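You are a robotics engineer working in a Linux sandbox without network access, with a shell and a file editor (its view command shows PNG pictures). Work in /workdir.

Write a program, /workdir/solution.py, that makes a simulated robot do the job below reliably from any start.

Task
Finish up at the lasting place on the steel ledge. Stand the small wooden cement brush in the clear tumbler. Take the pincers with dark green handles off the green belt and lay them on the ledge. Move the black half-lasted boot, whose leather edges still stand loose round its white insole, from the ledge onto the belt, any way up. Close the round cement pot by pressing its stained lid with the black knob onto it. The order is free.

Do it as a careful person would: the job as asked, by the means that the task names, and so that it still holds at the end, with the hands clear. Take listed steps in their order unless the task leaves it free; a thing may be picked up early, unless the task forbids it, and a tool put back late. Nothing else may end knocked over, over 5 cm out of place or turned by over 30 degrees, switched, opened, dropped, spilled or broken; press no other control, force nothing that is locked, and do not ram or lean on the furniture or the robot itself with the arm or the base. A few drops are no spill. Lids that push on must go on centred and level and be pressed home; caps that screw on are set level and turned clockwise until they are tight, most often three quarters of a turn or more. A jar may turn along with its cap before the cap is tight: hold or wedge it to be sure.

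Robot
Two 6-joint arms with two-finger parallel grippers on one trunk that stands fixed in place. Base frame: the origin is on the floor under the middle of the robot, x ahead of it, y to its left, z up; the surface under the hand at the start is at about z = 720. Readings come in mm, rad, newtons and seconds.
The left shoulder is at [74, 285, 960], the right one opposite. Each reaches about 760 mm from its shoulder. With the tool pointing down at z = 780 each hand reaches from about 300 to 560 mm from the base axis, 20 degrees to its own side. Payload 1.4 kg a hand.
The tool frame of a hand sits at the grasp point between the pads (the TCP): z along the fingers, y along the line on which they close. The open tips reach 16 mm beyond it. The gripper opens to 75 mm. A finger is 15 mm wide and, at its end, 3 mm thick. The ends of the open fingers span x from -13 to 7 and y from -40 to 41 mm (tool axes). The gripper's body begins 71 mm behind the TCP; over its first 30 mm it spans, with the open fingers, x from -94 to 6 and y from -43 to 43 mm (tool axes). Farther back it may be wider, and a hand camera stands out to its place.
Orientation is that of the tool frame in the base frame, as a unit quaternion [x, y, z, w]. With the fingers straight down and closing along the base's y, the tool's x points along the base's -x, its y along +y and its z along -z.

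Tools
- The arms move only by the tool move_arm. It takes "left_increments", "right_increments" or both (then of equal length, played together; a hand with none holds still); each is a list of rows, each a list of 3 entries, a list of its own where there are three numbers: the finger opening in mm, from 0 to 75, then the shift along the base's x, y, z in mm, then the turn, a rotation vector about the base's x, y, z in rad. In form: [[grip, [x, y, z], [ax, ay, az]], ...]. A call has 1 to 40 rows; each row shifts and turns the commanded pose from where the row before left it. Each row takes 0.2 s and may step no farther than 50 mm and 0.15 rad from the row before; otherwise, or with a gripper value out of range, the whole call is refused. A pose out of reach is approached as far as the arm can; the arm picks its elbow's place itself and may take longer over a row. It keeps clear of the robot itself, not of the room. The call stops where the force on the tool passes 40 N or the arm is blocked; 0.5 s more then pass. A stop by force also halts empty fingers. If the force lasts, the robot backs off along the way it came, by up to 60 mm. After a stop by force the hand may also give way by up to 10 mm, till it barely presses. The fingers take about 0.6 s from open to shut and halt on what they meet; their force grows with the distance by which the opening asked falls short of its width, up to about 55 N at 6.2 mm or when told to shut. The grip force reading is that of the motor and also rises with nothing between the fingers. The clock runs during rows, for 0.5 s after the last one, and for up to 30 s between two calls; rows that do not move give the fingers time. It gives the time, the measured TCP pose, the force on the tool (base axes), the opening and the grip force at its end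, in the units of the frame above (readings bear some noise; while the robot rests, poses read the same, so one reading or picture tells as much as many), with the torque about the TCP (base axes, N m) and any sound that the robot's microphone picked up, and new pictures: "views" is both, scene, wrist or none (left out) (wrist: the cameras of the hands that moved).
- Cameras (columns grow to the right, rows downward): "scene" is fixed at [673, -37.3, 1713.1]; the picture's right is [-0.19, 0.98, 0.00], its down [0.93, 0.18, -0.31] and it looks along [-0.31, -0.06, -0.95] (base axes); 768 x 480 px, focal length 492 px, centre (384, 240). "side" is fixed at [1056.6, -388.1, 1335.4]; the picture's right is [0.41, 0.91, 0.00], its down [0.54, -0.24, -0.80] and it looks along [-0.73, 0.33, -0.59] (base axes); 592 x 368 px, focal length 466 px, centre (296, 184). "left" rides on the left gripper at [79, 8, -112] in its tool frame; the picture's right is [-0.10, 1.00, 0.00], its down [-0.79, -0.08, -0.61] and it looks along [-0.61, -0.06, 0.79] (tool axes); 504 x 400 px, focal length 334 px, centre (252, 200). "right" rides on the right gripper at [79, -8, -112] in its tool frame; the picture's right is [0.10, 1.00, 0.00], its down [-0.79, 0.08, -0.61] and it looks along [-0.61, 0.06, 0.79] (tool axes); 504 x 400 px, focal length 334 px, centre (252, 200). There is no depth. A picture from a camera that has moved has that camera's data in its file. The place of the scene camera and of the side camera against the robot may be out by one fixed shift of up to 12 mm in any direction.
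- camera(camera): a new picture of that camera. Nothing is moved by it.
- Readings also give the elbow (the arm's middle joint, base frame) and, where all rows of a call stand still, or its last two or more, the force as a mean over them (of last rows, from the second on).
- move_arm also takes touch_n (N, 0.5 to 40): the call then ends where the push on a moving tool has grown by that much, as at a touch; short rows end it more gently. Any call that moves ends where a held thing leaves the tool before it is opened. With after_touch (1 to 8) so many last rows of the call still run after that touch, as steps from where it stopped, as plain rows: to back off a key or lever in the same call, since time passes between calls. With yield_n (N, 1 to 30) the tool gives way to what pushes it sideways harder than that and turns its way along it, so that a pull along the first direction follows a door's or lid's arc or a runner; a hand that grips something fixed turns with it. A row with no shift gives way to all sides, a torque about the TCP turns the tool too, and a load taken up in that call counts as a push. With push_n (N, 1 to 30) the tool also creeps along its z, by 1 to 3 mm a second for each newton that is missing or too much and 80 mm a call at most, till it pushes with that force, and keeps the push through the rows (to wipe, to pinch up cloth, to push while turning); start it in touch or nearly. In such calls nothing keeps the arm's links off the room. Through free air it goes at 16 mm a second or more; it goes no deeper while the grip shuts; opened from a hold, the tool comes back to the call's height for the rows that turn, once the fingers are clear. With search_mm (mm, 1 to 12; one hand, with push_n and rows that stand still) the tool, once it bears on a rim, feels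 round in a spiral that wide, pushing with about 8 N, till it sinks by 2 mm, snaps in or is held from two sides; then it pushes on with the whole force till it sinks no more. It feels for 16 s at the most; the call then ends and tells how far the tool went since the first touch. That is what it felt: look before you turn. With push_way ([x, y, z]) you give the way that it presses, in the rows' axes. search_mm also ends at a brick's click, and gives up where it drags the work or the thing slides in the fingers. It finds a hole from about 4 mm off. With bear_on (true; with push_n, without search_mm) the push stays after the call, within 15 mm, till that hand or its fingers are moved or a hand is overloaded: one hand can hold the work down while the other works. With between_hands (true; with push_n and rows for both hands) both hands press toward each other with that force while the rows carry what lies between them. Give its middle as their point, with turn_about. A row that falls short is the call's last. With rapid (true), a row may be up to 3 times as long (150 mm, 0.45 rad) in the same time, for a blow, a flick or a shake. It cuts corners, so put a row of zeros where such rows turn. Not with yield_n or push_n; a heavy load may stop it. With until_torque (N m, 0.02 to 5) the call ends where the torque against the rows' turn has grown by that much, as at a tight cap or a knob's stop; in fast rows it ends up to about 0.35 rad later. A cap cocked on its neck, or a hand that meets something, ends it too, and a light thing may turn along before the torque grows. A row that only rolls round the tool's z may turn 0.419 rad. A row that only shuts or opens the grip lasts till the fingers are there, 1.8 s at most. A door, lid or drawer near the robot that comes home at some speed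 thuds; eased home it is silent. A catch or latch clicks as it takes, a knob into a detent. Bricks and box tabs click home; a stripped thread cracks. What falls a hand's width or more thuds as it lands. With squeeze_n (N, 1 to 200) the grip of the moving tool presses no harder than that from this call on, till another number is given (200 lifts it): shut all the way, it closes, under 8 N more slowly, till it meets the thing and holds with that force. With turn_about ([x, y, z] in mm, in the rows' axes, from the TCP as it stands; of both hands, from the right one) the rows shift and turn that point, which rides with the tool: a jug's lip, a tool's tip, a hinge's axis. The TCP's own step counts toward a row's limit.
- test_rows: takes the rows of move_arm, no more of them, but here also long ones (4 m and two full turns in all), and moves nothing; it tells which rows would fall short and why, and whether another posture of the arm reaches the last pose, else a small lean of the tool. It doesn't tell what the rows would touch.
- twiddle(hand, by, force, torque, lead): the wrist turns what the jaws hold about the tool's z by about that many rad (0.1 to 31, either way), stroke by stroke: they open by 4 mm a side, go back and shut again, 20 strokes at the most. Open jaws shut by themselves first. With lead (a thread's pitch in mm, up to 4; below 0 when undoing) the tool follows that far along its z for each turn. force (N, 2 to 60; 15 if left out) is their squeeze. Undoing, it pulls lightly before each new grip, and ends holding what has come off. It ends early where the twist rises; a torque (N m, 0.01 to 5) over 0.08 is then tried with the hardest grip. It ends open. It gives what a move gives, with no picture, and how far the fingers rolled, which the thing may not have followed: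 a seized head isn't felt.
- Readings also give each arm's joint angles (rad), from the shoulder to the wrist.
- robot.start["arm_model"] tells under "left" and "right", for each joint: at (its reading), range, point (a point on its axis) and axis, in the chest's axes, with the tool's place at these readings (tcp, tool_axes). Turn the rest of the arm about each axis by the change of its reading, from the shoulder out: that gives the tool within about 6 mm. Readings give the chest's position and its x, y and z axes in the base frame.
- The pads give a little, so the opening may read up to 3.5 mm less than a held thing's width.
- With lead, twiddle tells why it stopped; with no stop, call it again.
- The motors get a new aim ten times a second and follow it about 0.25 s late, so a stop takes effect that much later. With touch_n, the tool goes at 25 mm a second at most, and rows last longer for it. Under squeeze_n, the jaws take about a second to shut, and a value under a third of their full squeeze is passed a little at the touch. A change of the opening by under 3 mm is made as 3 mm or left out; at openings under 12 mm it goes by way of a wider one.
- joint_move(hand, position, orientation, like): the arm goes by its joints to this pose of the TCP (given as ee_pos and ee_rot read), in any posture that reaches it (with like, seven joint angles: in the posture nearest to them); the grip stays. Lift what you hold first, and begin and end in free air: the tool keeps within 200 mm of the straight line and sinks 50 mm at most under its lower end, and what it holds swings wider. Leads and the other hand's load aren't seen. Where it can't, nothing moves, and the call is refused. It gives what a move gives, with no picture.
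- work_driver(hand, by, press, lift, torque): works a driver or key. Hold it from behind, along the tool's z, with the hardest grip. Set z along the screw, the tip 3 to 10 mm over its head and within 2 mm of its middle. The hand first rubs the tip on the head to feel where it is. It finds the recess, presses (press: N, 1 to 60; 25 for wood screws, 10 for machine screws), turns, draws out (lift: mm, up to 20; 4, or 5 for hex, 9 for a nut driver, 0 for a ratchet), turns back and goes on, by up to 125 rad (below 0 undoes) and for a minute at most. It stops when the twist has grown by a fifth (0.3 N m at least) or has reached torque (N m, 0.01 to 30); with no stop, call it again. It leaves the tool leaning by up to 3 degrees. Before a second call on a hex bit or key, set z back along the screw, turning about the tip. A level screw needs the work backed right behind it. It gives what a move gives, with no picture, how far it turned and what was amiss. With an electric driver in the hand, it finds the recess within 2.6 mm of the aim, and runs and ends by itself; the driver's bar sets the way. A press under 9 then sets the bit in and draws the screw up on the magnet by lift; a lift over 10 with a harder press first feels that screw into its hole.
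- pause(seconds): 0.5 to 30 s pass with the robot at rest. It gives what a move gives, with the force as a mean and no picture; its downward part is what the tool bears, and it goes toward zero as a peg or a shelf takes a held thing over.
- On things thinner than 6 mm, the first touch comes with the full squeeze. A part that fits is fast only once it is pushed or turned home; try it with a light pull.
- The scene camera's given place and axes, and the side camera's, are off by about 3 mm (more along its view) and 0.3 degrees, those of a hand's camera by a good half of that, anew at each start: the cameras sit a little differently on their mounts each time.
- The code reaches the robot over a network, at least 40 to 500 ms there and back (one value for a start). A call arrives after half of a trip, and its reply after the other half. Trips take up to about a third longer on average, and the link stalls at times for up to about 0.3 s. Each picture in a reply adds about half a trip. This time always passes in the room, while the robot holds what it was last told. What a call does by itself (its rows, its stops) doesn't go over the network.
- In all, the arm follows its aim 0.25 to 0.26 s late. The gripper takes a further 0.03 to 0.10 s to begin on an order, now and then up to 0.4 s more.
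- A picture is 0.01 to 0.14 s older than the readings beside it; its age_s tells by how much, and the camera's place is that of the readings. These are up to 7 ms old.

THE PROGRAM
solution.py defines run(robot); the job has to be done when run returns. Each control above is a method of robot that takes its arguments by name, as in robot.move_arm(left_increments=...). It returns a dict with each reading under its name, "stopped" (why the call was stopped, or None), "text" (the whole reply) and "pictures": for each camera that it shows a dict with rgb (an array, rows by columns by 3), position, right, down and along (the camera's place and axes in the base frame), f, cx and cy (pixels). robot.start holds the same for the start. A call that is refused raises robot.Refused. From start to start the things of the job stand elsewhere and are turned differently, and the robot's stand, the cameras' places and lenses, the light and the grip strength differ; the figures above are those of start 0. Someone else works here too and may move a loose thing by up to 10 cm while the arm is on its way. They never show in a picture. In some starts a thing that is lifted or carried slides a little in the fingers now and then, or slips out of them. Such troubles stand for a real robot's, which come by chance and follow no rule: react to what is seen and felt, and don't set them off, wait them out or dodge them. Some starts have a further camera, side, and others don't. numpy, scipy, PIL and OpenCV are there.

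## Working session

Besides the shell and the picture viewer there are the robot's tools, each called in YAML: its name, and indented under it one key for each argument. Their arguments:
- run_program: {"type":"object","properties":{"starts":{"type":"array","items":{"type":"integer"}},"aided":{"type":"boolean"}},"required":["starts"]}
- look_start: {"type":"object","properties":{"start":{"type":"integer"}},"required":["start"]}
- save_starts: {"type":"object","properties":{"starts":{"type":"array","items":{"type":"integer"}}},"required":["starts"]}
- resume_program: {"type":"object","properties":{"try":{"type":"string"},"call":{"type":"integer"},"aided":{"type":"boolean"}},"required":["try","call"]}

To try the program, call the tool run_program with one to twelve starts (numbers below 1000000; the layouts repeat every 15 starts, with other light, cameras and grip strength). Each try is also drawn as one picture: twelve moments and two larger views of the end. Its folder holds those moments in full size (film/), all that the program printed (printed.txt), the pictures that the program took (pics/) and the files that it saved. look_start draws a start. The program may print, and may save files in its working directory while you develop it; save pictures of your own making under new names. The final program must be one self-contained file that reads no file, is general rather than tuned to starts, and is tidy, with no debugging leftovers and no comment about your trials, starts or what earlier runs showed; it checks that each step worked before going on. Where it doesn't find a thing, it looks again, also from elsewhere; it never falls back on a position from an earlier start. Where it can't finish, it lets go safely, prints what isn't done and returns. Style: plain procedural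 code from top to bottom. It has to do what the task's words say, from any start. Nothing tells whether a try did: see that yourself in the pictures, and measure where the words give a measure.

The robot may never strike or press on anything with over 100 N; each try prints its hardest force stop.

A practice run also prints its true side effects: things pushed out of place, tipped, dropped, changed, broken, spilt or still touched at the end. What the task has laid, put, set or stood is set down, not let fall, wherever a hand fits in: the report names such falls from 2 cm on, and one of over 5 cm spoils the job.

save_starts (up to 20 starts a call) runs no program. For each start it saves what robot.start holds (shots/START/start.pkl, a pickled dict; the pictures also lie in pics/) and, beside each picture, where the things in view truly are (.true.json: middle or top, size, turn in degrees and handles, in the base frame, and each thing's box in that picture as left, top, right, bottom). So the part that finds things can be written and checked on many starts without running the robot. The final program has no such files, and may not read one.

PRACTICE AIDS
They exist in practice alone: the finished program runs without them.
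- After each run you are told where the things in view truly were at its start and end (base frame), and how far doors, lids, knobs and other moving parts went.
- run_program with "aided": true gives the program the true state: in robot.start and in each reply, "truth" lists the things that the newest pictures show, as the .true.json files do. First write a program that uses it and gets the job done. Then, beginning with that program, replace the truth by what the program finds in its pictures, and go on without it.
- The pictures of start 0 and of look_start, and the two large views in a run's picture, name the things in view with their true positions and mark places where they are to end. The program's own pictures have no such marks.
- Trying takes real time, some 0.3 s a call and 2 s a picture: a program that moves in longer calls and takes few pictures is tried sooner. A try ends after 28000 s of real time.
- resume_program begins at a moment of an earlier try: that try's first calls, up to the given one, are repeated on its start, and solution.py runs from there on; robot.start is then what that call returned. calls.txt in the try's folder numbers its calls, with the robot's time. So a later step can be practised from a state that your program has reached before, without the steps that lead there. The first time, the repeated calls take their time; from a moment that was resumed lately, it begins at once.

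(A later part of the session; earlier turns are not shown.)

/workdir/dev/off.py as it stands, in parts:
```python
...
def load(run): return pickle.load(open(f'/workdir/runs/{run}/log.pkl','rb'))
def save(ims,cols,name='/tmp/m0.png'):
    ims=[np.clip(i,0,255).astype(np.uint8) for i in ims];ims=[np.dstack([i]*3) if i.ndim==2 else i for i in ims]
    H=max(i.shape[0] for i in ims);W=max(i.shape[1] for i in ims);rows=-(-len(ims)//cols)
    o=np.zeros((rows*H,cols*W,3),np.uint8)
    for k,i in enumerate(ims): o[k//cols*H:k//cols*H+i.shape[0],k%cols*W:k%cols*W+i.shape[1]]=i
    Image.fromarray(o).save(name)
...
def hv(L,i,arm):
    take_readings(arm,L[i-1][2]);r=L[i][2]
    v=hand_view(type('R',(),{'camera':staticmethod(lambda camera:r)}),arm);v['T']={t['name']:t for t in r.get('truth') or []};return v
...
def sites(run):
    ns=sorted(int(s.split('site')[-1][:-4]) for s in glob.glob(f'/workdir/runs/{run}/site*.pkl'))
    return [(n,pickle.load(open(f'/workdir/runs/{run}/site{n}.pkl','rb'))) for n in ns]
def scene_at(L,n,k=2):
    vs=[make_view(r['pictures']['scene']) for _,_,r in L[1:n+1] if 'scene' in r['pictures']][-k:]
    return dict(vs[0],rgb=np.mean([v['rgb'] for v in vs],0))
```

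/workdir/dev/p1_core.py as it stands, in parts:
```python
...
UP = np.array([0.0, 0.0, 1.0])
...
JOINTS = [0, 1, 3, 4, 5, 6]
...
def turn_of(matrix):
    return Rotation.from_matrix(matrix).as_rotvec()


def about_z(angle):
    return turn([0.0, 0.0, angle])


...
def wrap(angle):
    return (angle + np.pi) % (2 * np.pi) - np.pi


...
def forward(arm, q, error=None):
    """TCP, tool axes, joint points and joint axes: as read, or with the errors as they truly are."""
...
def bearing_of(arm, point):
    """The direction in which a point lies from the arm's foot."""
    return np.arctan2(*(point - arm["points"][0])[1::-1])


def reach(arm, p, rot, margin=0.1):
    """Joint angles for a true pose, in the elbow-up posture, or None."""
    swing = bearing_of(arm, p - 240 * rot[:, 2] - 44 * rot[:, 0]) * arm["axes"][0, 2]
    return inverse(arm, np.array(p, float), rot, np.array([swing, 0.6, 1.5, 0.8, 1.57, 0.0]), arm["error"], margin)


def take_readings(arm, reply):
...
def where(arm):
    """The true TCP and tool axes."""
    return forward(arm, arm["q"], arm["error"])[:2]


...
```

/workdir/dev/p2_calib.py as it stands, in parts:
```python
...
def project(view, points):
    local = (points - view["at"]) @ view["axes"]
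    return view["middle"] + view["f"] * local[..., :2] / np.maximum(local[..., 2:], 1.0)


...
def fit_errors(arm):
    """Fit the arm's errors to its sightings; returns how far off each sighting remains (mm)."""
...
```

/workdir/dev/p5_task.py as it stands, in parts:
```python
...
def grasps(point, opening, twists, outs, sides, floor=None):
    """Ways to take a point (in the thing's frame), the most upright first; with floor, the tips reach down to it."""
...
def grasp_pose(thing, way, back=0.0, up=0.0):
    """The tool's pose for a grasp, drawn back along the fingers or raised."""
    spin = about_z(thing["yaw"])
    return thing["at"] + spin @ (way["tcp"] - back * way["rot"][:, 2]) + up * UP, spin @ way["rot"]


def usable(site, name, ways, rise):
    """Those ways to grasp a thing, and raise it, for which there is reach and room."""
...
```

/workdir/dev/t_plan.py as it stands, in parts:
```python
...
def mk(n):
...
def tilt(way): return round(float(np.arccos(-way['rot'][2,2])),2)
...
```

```bash
cd /workdir/dev; cat p4_plan.py dbg.py off.py dump.py nt.sh ed.py t_plan.py
```

```text
# ---------------------------------------------------------------- keeping clear

MAP_GRID = (-60.0, -800.0, 4.0, 245, 330)
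PLINTH_FRONT, PLINTH_TOP = 173.0, 870.0


def outline(thing):
    """Points round a thing's footprint, at its middle height."""
    if "shape" in thing:
        flat = np.vstack([np.array(points) + width / 2 * corner
                          for _, width, points in thing["shape"] for corner in circle(4)[:, :2]])
        hull = cv2.convexHull(np.float32(flat))[:, 0]
        share = np.linspace(0, 1, 10, endpoint=False)[:, None, None]
        flat = (hull + share * (np.roll(hull, -1, 0) - hull)).reshape(-1, 2)
        return thing["at"] + np.c_[flat, np.zeros(len(flat))] @ about_z(thing["yaw"]).T
    return thing["at"] + thing["radius"] * circle(24)


def at_height(points, z):
    return np.c_[points[:, :2], np.full(len(points), z)]


def stamp(heights, points, top):
    """Raise the map to top within the hull of these points."""
    cells = np.int32(np.round((points[:, 1::-1] - MAP_GRID[1::-1]) / MAP_GRID[2]))
    np.maximum(heights, top * cv2.fillConvexPoly(np.zeros_like(heights), cv2.convexHull(cells), 1), out=heights)


def map_strangers(view, edge, things):
    """A height map of the bench, the robot's plinth and shoulders, and all else that is not one of the known things."""
    rest = dict(view)
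    for thing in things.values():
        points = np.vstack([outline(thing) + 14 * corner for corner in circle(8)])
        hide(rest, np.vstack([at_height(points, BELT_Z), at_height(points, thing["top"])]))
    strange = (evidence(view, edge)["strange"] > 0.65) & rest["clear"]
    points = grid_points(MAP_GRID, 0)
    heights = np.float32(floor_at(edge, points))
    for z in (LEDGE_Z, LEDGE_Z + 35):
        blobs = cv2.morphologyEx(np.uint8(flatten(view, strange, MAP_GRID, z) > 0.5), cv2.MORPH_OPEN, np.ones((4, 4)))
        _, labels, stats, _ = cv2.connectedComponentsWithStats(blobs)
        tall = np.where(points[..., 1] > 280, 850, 812)
        heights = np.maximum(heights, np.where(stats[labels, cv2.CC_STAT_AREA] > 200, tall, 750) * blobs)
    heights[points[..., 0] < PLINTH_FRONT - 20] = PLINTH_TOP
    heights[np.hypot(points[..., 0] - 60, np.abs(points[..., 1]) - 300) < 80] = 1100
    return np.float32(heights)


def height_map(site, without=None, margin=10):
    """The bench with everything on it but one thing, all grown sideways by a margin."""
    heights = site["strangers"].copy()
    for name, thing in site["things"].items():
        if name != without:
            stamp(heights, outline(thing), thing["top"])
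    return cv2.dilate(heights, cv2.getStructuringElement(cv2.MORPH_ELLIPSE, (2 * int(margin / MAP_GRID[2]) + 1,) * 2))


def height_under(heights, points):
    cells = np.int32(np.round((points[..., :2] - MAP_GRID[:2]) / MAP_GRID[2]))
    cells = np.clip(cells, 0, np.array(heights.shape) - 1)
    return heights[cells[..., 0], cells[..., 1]]


def hand_points(opening):
    """Points on the hand, in tool axes; the very tips, which may touch the bench, are left out."""
    fingers = [(x, side * (opening / 2 + y), 9 - 80 * t) for t in np.linspace(0, 1, 7) for side in (1, -1)
               for x in (4, -13 - 47 * t) for y in (0, 3 + 27 * t)]
    body = product(np.linspace(-94, 6, 6), np.linspace(-48, 48, 5), (-71, -110, -170, -240))
    camera = product((55, 80, 105), (-35, -8, 20), (-90, -115, -140))
    return np.array([*fingers, *body, *camera])


def clearance(arm, q, heights, points):
    """The least height of the tool's points over the map; far below 0 where the arm nears the robot's own body."""
    p, rot, joints, _ = forward(arm, q, arm["error"])
    if np.linalg.norm(np.linspace(joints[2], joints[4], 6)[:, :2], axis=1).min() < 110:
        return -100.0
    if p[0] < 400:
        p_read, rot_read = forward(arm, q)[:2]
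        if np.any(np.all((p_read + points @ rot_read.T)[:, ::2] < [PLINTH_FRONT, PLINTH_TOP], axis=1)):
            return -100.0
    points = p + points @ rot.T
    return np.min(points[:, 2] - height_under(heights, points))


def feasible(arm, poses, heights, opening):
    """Whether the arm reaches all these poses with the hand clear of the map."""
    points = hand_points(opening)
    for p, rot in poses:
        q = reach(arm, p, rot)
        if q is None or clearance(arm, q, heights, points) < 0:
            return False
    return True


def route(arm, start, goal, heights, step):
    """The lowest joint path from start to goal that keeps hand and load clear, and how high it arches (rad)."""
    points = np.vstack([hand_points(max(arm["width"], arm["grip"])), arm["load"]])
    ends = [clearance(arm, q, heights, points) for q in (start, goal)]
    length = np.abs((goal - start) * [500, 450, 400, 280, 280, 200]).max()
    for arch in (0.0, 0.05, 0.1, 0.16, 0.24, 0.35, 0.5, 0.7):
        shares = np.linspace(0, 1, int((length + 900 * arch) / step) + 3)[1:]
        rise = np.clip(np.minimum(shares, 1 - shares) * (2 + length / (450 * arch + 1)), 0, 1) if arch else 0 * shares
        along = np.clip(shares * (1 + 0.8 * arch) - 0.4 * arch, 0, 1)
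        path = start + along[:, None] * (goal - start) + arch * rise[:, None] * [0, -1, 0, 1, 0, 0]
        path[:-1] = np.clip(path[:-1], arm["range"][:, 0] + 0.04, arm["range"][:, 1] - 0.04)
        needs = np.minimum(15, np.minimum(ends[0] + 300 * shares, ends[1] + 300 * (1 - shares)) - 8)
        if all(clearance(arm, q, heights, points) > need for q, need in zip(path, needs)):
            return path, arch
    return None, np.inf


def travel(robot, arm, p, rot, heights):
    """Go to a true pose by a clear way."""
    goal = reach(arm, p, rot, 0.05)
    path = None if goal is None else route(arm, arm["q"], goal, heights, 22.0 if len(arm["load"]) else 36.0)[0]
    if path is None:
        raise Trouble("there is no clear way")
    follow(robot, arm, path)


import pickle,traceback
np.set_printoptions(suppress=True,precision=1,linewidth=200)
TRIES=6
class Rec:
    def __init__(s,robot): s.robot=robot;s.start=robot.start;s.Refused=robot.Refused;s.log=[('start',{},robot.start)];s.T={};s.notes=open('notes.txt','w')
    def __getattr__(s,n):
        def f(**k):
            r=getattr(s.robot,n)(**k);s.log.append((n,k,r))
            for t in r.get('truth') or []: s.T[t['name']]=t
            return r
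        return f
TN={'lid':'cement pot lid','pot':'cement pot','tumbler':'tumbler','brush':'cement brush','pincers':'lasting pincers','boot':'half-lasted boot'}
def probe(tag,robot,site,x):
    if robot is None: print(len(REC.log)-1,tag,file=REC.notes,flush=True);return
    arm=site['arm'];p,R=where(arm);o=f"{len(robot.log)-1} {tag} p{p} F{arm['force'][2]:.0f} w{arm['width']} s{arm['snaps']}"
    if tag=='survey': o=f"{len(robot.log)-1} t{[r['time'] for n,k,r in robot.log if 'time' in r][-1]} survey "+' '.join(f"{n[:3]}{t['at'][:2].round().astype(int).tolist()}{t['score']:.2f}" for n,t in site['things'].items())
    elif 'truth' in robot.start and not (tag.startswith('gap') or tag=='inside'):
        robot.camera(camera='scene');robot.camera(camera='right');h=site['held']['name'] if site['held'] else 'brush';t=robot.T[TN[h]];c=np.array(t['centre'])
        if h in('lid','brush'): c[:2]-=robot.T[TN['pot' if h=='lid' else 'tumbler']]['centre'][:2]
        o+=f" true{c} tilt{t['tilt']}"
    elif isinstance(x,dict):
        n='pot' if tag[0]=='g' else 'tumbler';t=site['things'][n];f=find_round(x,site['edge'],n,t['at'],25,t['at'][2]);o+=f" {n} d{(f['at']-t['at'])[:2]} {f['score']:.2f}/{f['seen']:.2f}"
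    print(o,file=robot.notes,flush=True)
    pickle.dump(site,open(f'site{len(robot.log)-1}.pkl','wb')) if tag=='survey' else 0
_run=run
def run(robot):
    global REC
    REC=robot=Rec(robot)
    try: _run(robot)
    finally: pickle.dump(robot.log,open('log.pkl','wb'))
import pickle,time,json,sys,glob
from PIL import Image
import os
for _f in sorted(glob.glob('/workdir/dev/p[0-9]_*.py')): exec(compile(open(_f).read(),_f,'exec'))
np.set_printoptions(suppress=True,precision=1,linewidth=200)
def probe(*a): pass
def load(run): return pickle.load(open(f'/workdir/runs/{run}/log.pkl','rb'))
def save(ims,cols,name='/tmp/m0.png'):
    ims=[np.clip(i,0,255).astype(np.uint8) for i in ims];ims=[np.dstack([i]*3) if i.ndim==2 else i for i in ims]
    H=max(i.shape[0] for i in ims);W=max(i.shape[1] for i in ims);rows=-(-len(ims)//cols)
    o=np.zeros((rows*H,cols*W,3),np.uint8)
    for k,i in enumerate(ims): o[k//cols*H:k//cols*H+i.shape[0],k%cols*W:k%cols*W+i.shape[1]]=i
    Image.fromarray(o).save(name)
def replay(run,nscene=3,verbose=False):
    L=load(run)
    scs=[make_view(r['pictures']['scene']) for n,k,r in L[1:] if 'scene' in r['pictures']][:nscene]
    sc=dict(scs[0],rgb=np.mean([v['rgb'] for v in scs],0));chart=belt_grain(sc)
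    arm=make_arm(L[0][2],'right');views=[]
    for i,(n,k,r) in enumerate(L):
        if 'time' in r: take_readings(arm,r)
        if i and 'right' in r['pictures']:
            view=hand_view(type('R',(),{'camera':staticmethod(lambda camera:r)}),arm)
            f=sight_belt(arm,view,chart)
            view.update(ok=bool(f),i=i,q=arm['q'],width=arm['width']);views.append(view)
    for v in views:
        if not v['ok']: arm['q']=v['q'];place_view(v,arm)
    return L,sc,chart,arm,views
def data():
    D=pickle.load(open('/tmp/data.pkl','rb'))
    for d in D.values():
        for v in d['views']: v['rgb']=np.float32(v['rgb'])
    return D
def small(im,f): return cv2.resize(np.float32(im),None,fx=f,fy=f,interpolation=cv2.INTER_AREA)
def hv(L,i,arm):
    take_readings(arm,L[i-1][2]);r=L[i][2]
    v=hand_view(type('R',(),{'camera':staticmethod(lambda camera:r)}),arm);v['T']={t['name']:t for t in r.get('truth') or []};return v
def lsite(run,n=None):
    f=sorted(glob.glob(f'/workdir/runs/{run}/site*.pkl'),key=lambda s:int(s.split('site')[-1][:-4]))
    return pickle.load(open(f[n or 0],'rb'))
def sites(run):
    ns=sorted(int(s.split('site')[-1][:-4]) for s in glob.glob(f'/workdir/runs/{run}/site*.pkl'))
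    return [(n,pickle.load(open(f'/workdir/runs/{run}/site{n}.pkl','rb'))) for n in ns]
def scene_at(L,n,k=2):
    vs=[make_view(r['pictures']['scene']) for _,_,r in L[1:n+1] if 'scene' in r['pictures']][-k:]
    return dict(vs[0],rgb=np.mean([v['rgb'] for v in vs],0))
exec(open('/workdir/dev/off.py').read())
def dump(r,a,b):
    L=load(r);S=sites(r);arm=([s for n,s in S if n>b] or [S[-1][1]])[0]['arm'];print('--',r)
    for i in range(a,b+1):
        n,k,rp=L[i]
        if 'time' in rp and n!='pause':
            take_readings(arm,rp);p,R=where(arm);rows=k.get('right_increments',[[0]])
            tips=(p+np.array([(x,y*(arm['width']/2+2),16) for x in (-13,2) for y in (1,-1)])@R.T)[:,2]
            print(i,f'{len(rows)}r g{rows[-1][0]:.0f}',p.round(),f'tip{tips.min():.1f}/{tips.max():.1f} w{arm["width"]}','F',arm['force'].round(),(rp['stopped'] or '')[14:70],rp.get('heard') or '')
if __name__=='__main__':
    a=sys.argv[1:]
    while a: dump(a[0],int(a[1]),int(a[2]));a=a[3:]
# usage: sh nt.sh RUNNO start... : short notes (things shown only when they change)
n=$1; shift
python - $n "$@" <<'P'
import sys,re
for s in sys.argv[2:]:
    print('==',s);last={};out=''
    for l in open(f'/workdir/runs/{sys.argv[1]}_start{s}/notes.txt'):
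        l=re.sub(r' w[0-9.]* s[0-9]+','',l.strip());l=re.sub(r' p\[[^]]*\]','',l)
        if 'survey' in l:
            th={m[0]:(int(m[1]),int(m[2]),m[3]) for m in re.findall(r'([a-z]{3})\[(-?\d+), (-?\d+)\]([0-9.]+)',l)}
            ch=[f'{k}{v}'.replace("'",'').replace(' ','') for k,v in th.items() if k not in last or abs(v[0]-last[k][0])+abs(v[1]-last[k][1])>4]+[f'NO-{k}' for k in last if k not in th]
            last=th;out+='\nS'+l.split()[0]+' '+' '.join(ch)+' | '
        else: out+=re.sub(r'\s+',' ',l).replace('check ','')+'; '
    print(out.strip())
P
def sub(f,a,b,n=1):
    s=open(f).read();assert s.count(a)>=1,(f,a);open(f,'w').write(s.replace(a,b,n))
def between(f,a,b,new):
    s=open(f).read();i=s.index(a);j=s.index(b,i) if b else len(s);open(f,'w').write(s[:i]+new+s[j:])
import off
from off import *
import copy
base=lsite('014_start0');start=load('014_start0')[0][2]
def truth(n):
    T={}
    for c in('scene','side','right','left'):
        for f in glob.glob(f'/workdir/shots/{n}/pics/*_{c}.true.json'):
            t=json.load(open(f))
            for x in (t if isinstance(t,list) else t['things']): T.setdefault(x['name'],x)
    return T
T0=truth(0)
def mk(n):
    T=truth(n);sh=np.array(T['cement pot lid']['centre'])-T0['cement pot lid']['centre'];sh[2]=0
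    s={'arm':make_arm(start,'right'),'edge':np.array([0,420+sh[0]]),'held':None,'barred':[],'pressed':False,'things':copy.deepcopy(base['things']),'last':{}}
    st=np.roll(base['strangers'],(int(sh[0]/4),int(sh[1]/4)),(0,1));P=grid_points(MAP_GRID,0)
    st[(P[...,0]<230+sh[0])|(st<=720)|(st>1000)]=0;st=np.maximum(st,floor_at(s['edge'],P))
    st[P[...,0]<PLINTH_FRONT-20]=PLINTH_TOP;st[np.hypot(P[...,0]-60,np.abs(P[...,1])-300)<80]=1100;s['strangers']=np.float32(st)
    for k,tn in dict(lid='cement pot lid',pot='cement pot',tumbler='tumbler',brush='cement brush',pincers='lasting pincers',boot='half-lasted boot').items():
        t=s['things'][k];off0=(t['at']-T0[tn]['centre'])*[1,1,0]-[7.8,-3.5,0];dy=np.radians(T[tn]['yaw']-T0[tn]['yaw']) if 'shape' in t else 0
        t['at']=np.r_[(np.array(T[tn]['centre'])+about_z(dy)@off0)[:2],t['at'][2]];t['yaw']=wrap(t['yaw']+dy)
    return s,sh
class Picked(Exception): pass
def fake(robot,site,name,way,widths): raise Picked(name,way)
off.pick=fake
def ftravel(*a): raise Picked('rake',{'rot':a[3]})
off.travel=ftravel;off.inspect=lambda *a:None
def tilt(way): return round(float(np.arccos(-way['rot'][2,2])),2)
def attempt(f,*a):
    t=time.time()
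    try: r=f(*a);o='none'
    except Picked as e: o=f'{e.args[0][:3]} t{tilt(e.args[1])}'
    except Trouble as e: o='FAIL '+str(e)[-14:]
    return o+f' {time.time()-t:.0f}s'
if __name__=='__main__':
  for n in range(15):
    s,sh=mk(n);th=s['things'];o=f"{n} sh{sh[:2]} pot{th['pot']['at'][:2].round()} pin{th['pincers']['at'][:2].round()} {np.degrees(th['pincers']['yaw']):.0f}"
    try: w,sw=plan_lid(s);o+=f' | lid t{tilt(w)} sw{sw:.1f}'
    except Trouble: o+=' | LID FAIL'
    th['lid'].update(at=th['pot']['at']+5*UP,top=815.,on_pot=True);th['brush']={'at':th['tumbler']['at'],'radius':55,'top':905.}
    o+=' | boot: '+attempt(slide_boot,None,s)
    th['boot']['at']=th['boot']['at']+[230,0,0];b=th.pop('boot')
    o+=' | lay: '+attempt(lay_pincers,None,s)
    print(o,flush=True)
```

```bash
cd /workdir/dev; sh nt.sh 022 141 147 140; python dump.py 022_start147 170 190
```

```text
== 141
S38 lid(556,-390,0.93) pot(358,-380,0.80) tum(283,214,0.70) bru(503,-300,0.61) pin(618,-215,0.67) boo(316,-253,0.83) | 41 pot [-7.5 -3. ] 0.79/1.00; 44 lid [ 6. -1.5] 0.91/1.00; 48 lid [0. 0.] 0.75/0.83; 55 down [ 2. -0.4 1.4] F1; 56 shut 22.6; 65 rim [-0.4 -1. 0. ] 0.22 F-1; 67 over F1; 75 contact F7; 84 pressed F30; 90 lid lean 1.8 0.87; 
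S93 lid(352,-380,0.58) pot(352,-380,0.58) | 96 tumbler [7.5 3. ] 0.85/1.00; 99 brush [-2. -1.] 0.38/0.47; 103 brush [0. 1.] 0.39/0.51; 113 down [ 3.9 -1.9 -4.9] F7; 114 shut 8.1; 123 scene [0. 0. 0.] 0.62 F-0; 131 lag 7.8 F-1; 135 stood 1.00 22 F1; 
S139 bru(294,226,1.00) | 142 pincers [2. 1.] 0.54/0.77; 145 pincers [ 1. -3.] 0.52/0.76; 155 down [1.9 0.4 7.2] F9; 156 shut 0.0; 
S200 NO-pin | 203 boot [1. 6.] 0.71/1.00; 207 boot [ 1. -3.] 0.74/1.00; 214 down [-1.6 -0.1 -0.7] F2; 215 shut 38.4; 219 dragged F-3; 
S267 boo(565,-254,0.92) |
== 147
S41 lid(567,-340,0.90) pot(298,-388,0.76) tum(318,228,0.83) bru(132,275,0.83) pin(611,-106,0.65) boo(320,-204,0.82) | 44 pot [3. 1.5] 0.81/1.00; 47 lid [ 1.5 -1.5] 0.98/1.00; 50 lid [0. 0.] 0.74/0.85; 57 down [-0.3 -0. -3.1] F0; 58 shut 22.6; 68 rim [-0.5 -0.9 0. ] 0.34 F-1; 73 over F-2; 80 contact F11; 86 pressed F28; 89 circle F4; 90 circle F3; 98 pressed F32; 104 lid lean 0.7 0.81; 
S107 lid(313,-382,0.59) pot(313,-382,0.59) | 110 tumbler [ 9. 18.] 0.89/1.00; 
S114  | 117 tumbler [ 9. 18.] 0.89/1.00; 
S121  | 124 tumbler [ 9. 18.] 0.89/1.00; 
S128  | 131 tumbler [ 9. 18.] 0.88/1.00; 
S135  | 138 tumbler [ 9. 18.] 0.89/1.00; 
S142  | 145 tumbler [ 7.5 18. ] 0.88/1.00; 
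S149  | 
S153  | 
S157  | 
S161 bru(131,275,0.83) | 
S165  | 
S169  | 
S173  | 176 pincers [-1.1 8.6] 0.46/1.00; 
S188 pin(602,-106,0.64) | 
S192  | 
S196  | 
S200  | 
S204  | 
S208  |
== 140
S38 lid(566,-357,0.91) pot(353,-350,0.78) tum(415,110,0.82) bru(512,-267,0.59) pin(586,-134,0.61) boo(322,-218,0.83) | 41 pot [4.5 3. ] 0.80/1.00; 44 lid [-1.5 0. ] 0.96/1.00; 49 lid [0. 0.] 0.76/0.87; 54 down [-0.3 0.3 -0.9] F-1; 55 shut 22.3; 65 rim [-0.3 -1.2 0. ] 0.27 F-0; 68 over F0; 76 contact F8; 83 pressed F30; 89 lid lean 0.9 0.77; 
S92 lid(359,-346,0.55) pot(359,-346,0.55) | 95 tumbler [6. 0.] 0.87/1.00; 98 brush [-2. 0.] 0.36/0.46; 103 brush [0. 1.] 0.36/0.50; 111 down [ 1.8 -0.8 -4.9] F9; 112 shut 7.9; 117 scene [3. 0. 0.] 0.68 F-1; 127 lag 7.8 F1; 131 stood 1.00 22 F1; 
S135 bru(434,101,1.00) | 138 pincers [-1. 1.] 0.50/0.79; 143 pincers [0. 1.] 0.46/0.82; 153 down [ 1.9 0.6 -2.3] F8; 154 shut 45.4; 
S166 pin(560,-446,0.61) | 169 boot [5. 5.] 0.73/1.00; 174 boot [ 0. -3.] 0.75/1.00; 177 down [0.6 0.1 1. ] F2; 178 shut 38.9; 183 dragged F-1; 
S192 boo(567,-214,0.90) | 195 pincers [0. 6.] 0.48/0.74; 199 pincers [ 0. -1.] 0.46/0.71; 209 down [ 0.8 -0.5 -1.4] F8; 210 shut 43.2; 
S216 pin(547,-441,0.59) | 219 pincers [-3. -2.] 0.56/0.78; 224 pincers [0. 1.] 0.52/0.81; 234 down [ 0.5 -0.6 -2. ] F9; 235 shut 43.9; 
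S246 pin(364,-197,0.65) |
-- 022_start147
170 2r g48 [ 200. -559.  989.] tip972.5/973.0 w48.2 F [-0.  2. -2.]  
171 2r g48 [ 201. -561.  979.] tip962.7/963.0 w48.2 F [ 2. -3.  2.]  
174 20r g75 [ 567. -118.  820.] tip804.8/810.8 w75.0 F [-10.  -2.   1.]  
177 5r g75 [ 691. -151.  793.] tip779.5/789.9 w75.0 F [-17.  -2.   2.]  
178 5r g75 [ 693. -152.  756.] tip743.4/753.9 w75.0 F [-3. -1.  2.]  
179 7r g75 [ 695. -151.  742.] tip728.9/739.6 w75.0 F [-5. -1.  5.]  
180 2r g75 [ 696. -151.  742.] tip729.0/739.6 w75.0 F [-12.  -2.   7.]  
181 2r g75 [ 698. -151.  742.] tip729.1/740.0 w74.9 F [-12.  -2.   7.]  
182 2r g75 [ 699. -151.  742.] tip729.3/740.1 w74.9 F [-12.  -3.   7.]  
183 2r g75 [ 699. -151.  742.] tip729.0/739.8 w74.9 F [-11.  -2.  10.]  
184 10r g75 [ 662. -162.  732.] tip720.0/731.9 w75.0 F [ 8.  3. -1.]  
185 8r g75 [ 639. -167.  776.] tip762.3/773.0 w75.0 F [-0.  1. -2.]  
186 19r g75 [ 202. -560.  976.] tip959.9/960.2 w75.0 F [ 3. -4.  2.]  
189 2r g75 [ 201. -558.  986.] tip969.9/970.2 w75.0 F [-1.  3. -2.]  
190 2r g75 [ 201. -558.  977.] tip961.0/961.3 w75.0 F [ 3. -3.  2.]  
```

```bash
cd /workdir/dev; cat > /tmp/a.py <<'P'
exec(open('/workdir/dev/off.py').read())
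L=load('022_start147');S=sites('022_start147')
s=[x for n,x in S if n==173][0];arm=[x for n,x in S if n==188][0]['arm']
print([ (i,n,list(r['pictures'])) for i,(n,k,r) in enumerate(L) if 172<=i<=189 and r.get('pictures')])
v=hv(L,176,arm)
th=s['things']['pincers'];print(th['at'],th['yaw'],len(arm['sightings']))
def draw(v,th,col=(255,0,0)):
    im=v['rgb'].copy()
    for st,w,pts in th['shape']:
        P=th['at']+np.c_[pts,np.zeros(len(pts))]@about_z(th['yaw']).T
        cv2.polylines(im,[np.int32(project(v,P))],w==0,col,1)
    return im
a=draw(v,th)
s0=scene_at(L,173);s1=scene_at(L,188)
b=draw(s0,th)[100:400,150:600];c=draw(s1,th)[100:400,150:600]
save([a,b,c],3)
P
python /tmp/a.py; ls ../runs/022_start147 | head -30
```

```text
[(172, 'camera', ['scene']), (173, 'camera', ['scene']), (176, 'camera', ['right']), (187, 'camera', ['scene']), (188, 'camera', ['scene'])]
[ 610.7 -106.   726. ] 1.8779956785822316 10
calls.txt
film
film.png
log.pkl
notes.txt
pics
printed.txt
site107.pkl
site114.pkl
site121.pkl
site128.pkl
site135.pkl
site142.pkl
site149.pkl
site153.pkl
site157.pkl
site161.pkl
site165.pkl
site169.pkl
site173.pkl
site188.pkl
site192.pkl
site196.pkl
site200.pkl
site204.pkl
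site208.pkl
site41.pkl
solution.py
```

View /tmp/m0.png

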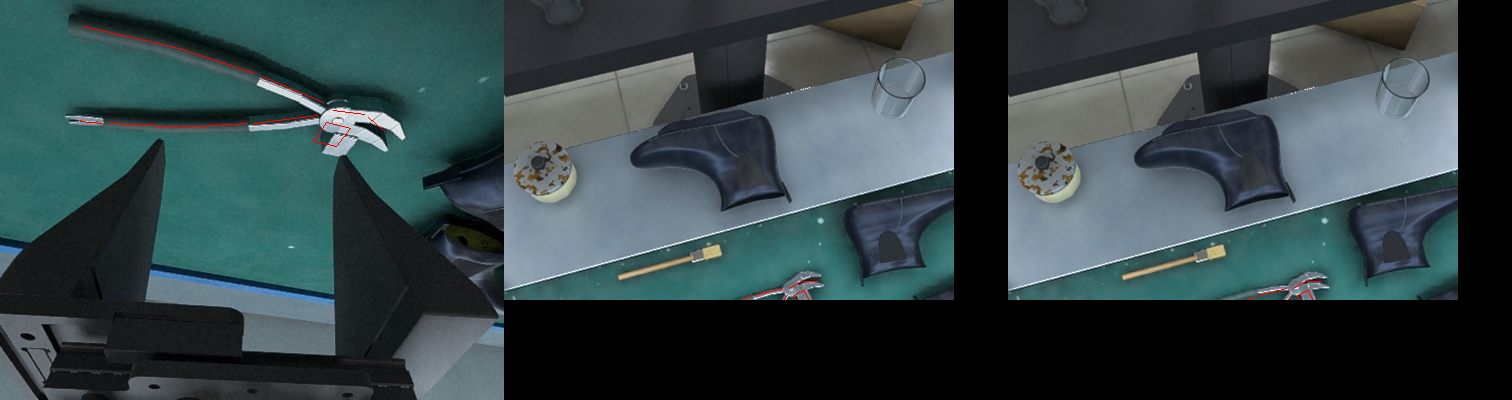

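```bash
cd /workdir/runs/022_start147; ls film; sed -n 176,186p calls.txt | cut -c1-200; cd /workdir/dev; python - <<'P'
exec(open('/workdir/dev/off.py').read())
L=load('022_start147');S=sites('022_start147')
arm=[x for n,x in S if n==188][0]['arm']
print(np.degrees(arm['error'][:6]),arm['error'][9:15],np.degrees(arm['error'][15:18]),arm['error'][18:])
print(fit_errors(arm))
take_readings(arm,L[176-1][2])
for i in range(177,186):
    take_readings(arm,L[i][2]);p,R=where(arm)
    rows=np.array([r[1] for r in L[i][1]['right_increments']]).sum(0)
    print(i,np.degrees(arm['q']),'read',arm['read'][0],'true',p,'cmd',rows,'z',R[:,2]*100,'y',R[:,1]*100)
P
```

```text
00_0s.png
01_41s.png
02_103s.png
03_153s.png
04_212s.png
05_270s.png
06_288s.png
07_300s.png
08_334s.png
09_345s.png
10_361s.png
11_361s.png
176 314.7 s camera
177 317.3 s move_arm
178 318.9 s move_arm
179 320.9 s move_arm
180 321.9 s move_arm
181 322.9 s move_arm
182 323.9 s move_arm
183 324.9 s move_arm
184 327.5 s move_arm
185 329.7 s move_arm
186 334.1 s move_arm
[ 0.2  0.3 -1.1 -2.9 -0.6  0.8] [ -5.9   0.3  -2.5 -13.5   3.6  -4.9] [ 0.3  0.  -1.2] [-5.2  7.5]
[2.9 1.5 1.5 3.  3.9 3.  2.4 2.9 2.  7.7]
177 [11.3 74.8 36.9 29.  84.9 -6.6] read [ 688.4 -163.7  781. ] true [ 691.1 -151.2  792.5] cmd [125.3 -31.5 -37.1] z [ 64.7  23.3 -72.6] y [-33.6  94.2   0.2]
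178 [11.1 79.1 36.6 24.9 84.2 -7.3] read [ 690.4 -164.   744.9] true [ 692.9 -151.5  756.5] cmd [  1.3  -1.  -37.4] z [ 64.6  24.2 -72.4] y [-34.9  93.7   0.2]
179 [11.2 80.8 36.8 22.2 84.3 -7.4] read [ 692.5 -163.5  730.2] true [ 694.7 -151.   741.9] cmd [ -0.6  -0.7 -26.5] z [ 65.6  24.2 -71.5] y [-34.9  93.7  -0.2]
180 [11.1 81.3 35.9 22.7 84.2 -7.4] read [ 693.4 -163.8  730. ] true [ 695.7 -151.4  741.9] cmd [ 0.  0. -4.] z [ 65.5  24.4 -71.5] y [-34.9  93.7  -0.1]
181 [11.1 81.7 35.4 22.  84.2 -7.4] read [ 696.3 -163.   729.8] true [ 698.4 -150.6  742. ] cmd [ 0.  0. -4.] z [ 66.4  24.5 -70.6] y [-34.9  93.7  -0.3]
182 [11.1 82.  34.8 22.3 84.2 -7.4] read [ 696.8 -163.1  729.8] true [ 698.9 -150.7  742.1] cmd [ 0.  0. -4.] z [ 66.4  24.5 -70.6] y [-34.9  93.7  -0.3]
183 [11.1 82.  34.8 22.3 84.2 -7.4] read [ 696.8 -163.   729.5] true [ 698.9 -150.6  741.8] cmd [ 0.  0. -4.] z [ 66.4  24.5 -70.6] y [-34.9  93.7  -0.3]
184 [10.6 67.7 68.4 -0.4 83.8 -7.4] read [ 660.9 -174.2  723.2] true [ 662.3 -162.2  732.4] cmd [-54.1 -19.4   4.3] z [ 70.6  25.4 -66.1] y [-34.6  93.8  -0.8]
185 [10.6 59.5 70.3 12.1 84.  -7.4] read [ 636.  -179.5  767.8] true [ 639.1 -167.3  775.7] cmd [ 5.   3.7 79. ] z [ 63.3  23.7 -73.7] y [-34.4  93.9   0.7]
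```

```bash
cd /workdir/dev; python - <<'P'
exec(open('/workdir/dev/off.py').read())
for run in ('022_start147','022_start141'):
    L=load(run);S=sites(run);arm=S[-1][1]['arm']
    for i in ([20,23,26,110,174,177,179,184] if '147' in run else [140,143,146,150,155]):
        while 'time' not in L[i][2]: i-=1
        take_readings(arm,L[i][2]);rough=np.array(L[i][2]['right_joint angles'])[JOINTS]
        print(i,np.degrees(arm['q']),np.degrees(arm['q']-rough)*10,forward(arm,rough)[0]-arm['read'][0])
P
```

```text
19 [  0.6  33.6  94.4  29.7  91.  -69. ] [-0.4  0.7 -0.3 -0.  -0.6 -0.5] [-0.1  0.2  0.4]
22 [-13.8   7.5 117.2  44.8  88.7  -8.8] [-1.4 -0.3  0.2 -0.3 -0.9 -0.5] [ 0.1  0.5 -0.1]
25 [ 19.   27.7 103.7   7.3  80.2  68.7] [ 0.1 -0.7 -0.8  0.4  1.  -0.3] [-0.5  0.  -0.9]
109 [62.6 53.3 44.5 62.8 89.9 -1.7] [ 0.1 -1.2  1.2 -0.1  0.2  0.4] [ 0.1  0.2 -0.4]
174 [18.5 57.8 55.5 47.7 90.1 -1.4] [-0.2 -0.  -0.3  0.6 -1.3 -0.1] [ 0.1 -0.1 -0.1]
177 [11.3 74.8 36.9 29.  84.9 -6.6] [ 0.5 -0.2 -1.4  1.4  0.5  0.6] [-0.  -0.5 -0.8]
179 [11.2 80.8 36.8 22.2 84.3 -7.4] [ 0.2 -2.2  3.3 -2.8  0.3 -0.8] [-0.3 -0.2 -0.9]
184 [10.6 67.7 68.4 -0.4 83.8 -7.4] [ 0.4 -1.1  2.7 -2.6  0.6  0.2] [ 0.2 -0.2 -0.2]
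140 [  14.1   66.6   37.4   67.4   94.1 -100.2] [ 0.4  0.3 -1.   0.4  0.4  0.4] [-0.1 -0.3 -0.3]
143 [  13.7   74.1   34.1   63.6   94.1 -102.9] [-0.6 -3.3  6.8 -4.3  0.4  0.4] [ 0.1  0.8 -0.1]
146 [  13.    76.5   33.6   60.6   94.1 -103.3] [ 0.2  1.1 -3.3  1.8  0.4  1.1] [-0.3 -0.2 -0.5]
150 [  12.7   76.9   34.2   59.2   93.7 -103.7] [-0.2  1.  -1.2  0.3  0.5  1. ] [-0.   0.4  0.3]
155 [  12.9   77.2   34.3   59.2   94.2 -103.7] [ 0.4  0.5 -2.3  1.8  0.5  0.3] [-0.1 -0.3 -0.6]
```

```bash
cd /workdir/dev; python - <<'P'
exec(open('/workdir/dev/off.py').read())
import glob
for run in sorted(glob.glob('/workdir/runs/02[012]_*')):
    run=run.split('/')[-1]
    try: S=sites(run)
    except Exception as e: continue
    if not S: continue
    arm=S[-1][1]['arm'];o=run[4:]+': '
    for q,ps,rs in arm['sightings'][9:]:
        p,r=forward(arm,q,arm['error'])[:2];d=about_z(-q[0])@(ps-p)
        o+=f"J3={np.degrees(q[2]):.0f} d{d.round().astype(int)} a{np.degrees(np.linalg.norm(turn_of(rs@r.T))):.1f}; "
    print(o,len(arm['sightings']))
P
```

```text
start101: J3=69 d[-2  0  1] a0.4;  10
start102:  9
start103:  9
start115: J3=59 d[0 0 0] a0.2; J3=88 d[0 0 0] a0.2; J3=86 d[1 0 0] a0.2;  12
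start117:  9
start122: J3=40 d[0 0 0] a0.2;  10
start124: J3=49 d[ 0 -2  0] a0.7; J3=55 d[-2 -2  0] a0.6;  11
start126: J3=36 d[-1  0 -1] a0.2; J3=41 d[-1  0 -1] a0.3; J3=39 d[ 0 -2  0] a0.3; J3=49 d[2 2 2] a0.4;  13
start130: J3=62 d[ 0 -1  0] a0.2; J3=49 d[0 1 0] a0.2; J3=60 d[0 1 0] a0.3; J3=76 d[2 0 1] a0.6;  13
start132: J3=52 d[-2  1  1] a0.2; J3=43 d[2 1 0] a0.7; J3=43 d[1 0 0] a0.1; J3=47 d[-2  0 -1] a0.6;  13
start133:  9
start137: J3=48 d[0 1 0] a0.2;  10
start139: J3=46 d[-2 -2 -1] a0.5; J3=42 d[-1 -2 -1] a0.7; J3=44 d[ 3 -1  1] a0.5;  12
start140: J3=33 d[0 0 0] a0.1; J3=48 d[ 0 -1  0] a0.3; J3=46 d[ 1  0 -1] a0.6;  12
start141: J3=37 d[0 0 0] a0.4;  10
start145: J3=34 d[-1 -1  0] a0.5; J3=60 d[0 0 1] a0.3; J3=74 d[1 0 0] a0.2;  12
start147: J3=56 d[-3  3  0] a1.5;  10
```

```bash
cd /workdir/dev; cat > /tmp/b.py <<'P'
import sys;sys.path.insert(0,'/workdir/dev')
from t_plan import *
for n in range(15):
    s,sh=mk(n);th=s['things'];arm=s['arm'];t=th['pincers']
    th['lid'].update(at=th['pot']['at']+5*UP,top=815.,on_pot=True);th['brush']={'at':th['tumbler']['at'],'radius':55,'top':905.}
    b=bearing_of(arm,t['at']);o=f"{n} r{np.linalg.norm((t['at']-arm['points'][0])[:2]):.0f} ang{np.degrees(wrap(t['yaw']-b)):.0f} "
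    for x,skews in ((0,(0,.15,-.15,.3,-.3)),(12,(0,)),(12,(0,.15,-.15))):
        tw=[f+k for f in (0,np.pi) for k in skews]
        W=list(usable(s,'pincers',grasps((x,0,0),75,tw,(0,.1,-.1,.2,-.2,.3,-.3,.4,-.4,.5,.6,.7,.76),(0,.06,-.06),-10),45))
        if W:
            w=W[0];q=reach(arm,*grasp_pose(t,w));o+=f"| n{len(W)} c{w['cost']:.2f} t{tilt(w)} J3={np.degrees(q[2]):.0f} best{max(np.degrees(reach(arm,*grasp_pose(t,w))[2]) for w in W):.0f} "
        else: o+='| none '
    print(o,flush=True)
P
python /tmp/b.py; python - <<'P'
import json,glob
for f in glob.glob('/workdir/shots/0/pics/*scene.true.json'):
    t=json.load(open(f))
    for x in (t if isinstance(t,list) else t['things']):
        if 'pincers' in x['name']: print(x)
P
```

```text
0 r575 ang172 | n74 c0.40 t0.4 J3=47 best88 | n11 c0.40 t0.4 J3=56 best88 | n33 c0.40 t0.4 J3=56 best92 
1 r548 ang-35 | n63 c0.30 t0.3 J3=44 best85 | n10 c0.40 t0.4 J3=52 best77 | n32 c0.40 t0.4 J3=52 best79 
2 r649 ang-151 | n15 c0.76 t0.76 J3=39 best53 | n5 c0.70 t0.7 J3=38 best52 | n14 c0.70 t0.7 J3=38 best57 
3 r554 ang108 | n45 c0.25 t0.12 J3=39 best74 | n9 c0.25 t0.12 J3=42 best51 | n31 c0.25 t0.12 J3=42 best65 
4 r561 ang-113 | n39 c0.25 t0.12 J3=37 best76 | n14 c0.25 t0.12 J3=41 best56 | n31 c0.25 t0.12 J3=41 best68 
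5 r547 ang-93 | n35 c0.47 t0.12 J3=39 best59 | none | n6 c0.47 t0.12 J3=38 best41 
6 r567 ang91 | n4 c1.00 t0.4 J3=36 best42 | none | none 
7 r565 ang134 | n41 c0.40 t0.4 J3=40 best77 | n15 c0.40 t0.4 J3=46 best80 | n30 c0.40 t0.4 J3=46 best80 
8 r612 ang159 | n45 c0.60 t0.6 J3=50 best73 | n11 c0.50 t0.5 J3=41 best75 | n33 c0.50 t0.5 J3=41 best77 
9 r554 ang-55 | n58 c0.40 t0.4 J3=43 best77 | n13 c0.50 t0.5 J3=49 best72 | n40 c0.43 t0.2 J3=37 best80 
10 r517 ang180 | n92 c0.20 t0.2 J3=53 best107 | n19 c0.10 t0.1 J3=43 best107 | n61 c0.10 t0.1 J3=43 best111 
11 r571 ang157 | n60 c0.40 t0.4 J3=47 best89 | n10 c0.40 t0.4 J3=54 best79 | n34 c0.40 t0.4 J3=54 best85 
12 r578 ang89 | none | none | none 
13 r626 ang168 | n42 c0.60 t0.6 J3=42 best66 | n9 c0.60 t0.6 J3=51 best71 | n27 c0.60 t0.6 J3=51 best72 
14 r517 ang154 | n67 c0.20 t0.2 J3=53 best93 | n8 c0.10 t0.1 J3=44 best74 | n28 c0.10 t0.1 J3=44 best84 
{'name': 'lasting pincers', 'centre': [604.0, -134.0, 724.0], 'size': [217.0, 62.0, 18.0], 'yaw': -177.0, 'tilt': 1, 'foot_top_z': [713.0, 735.0], 'box': [316, 306, 363, 418]}
```

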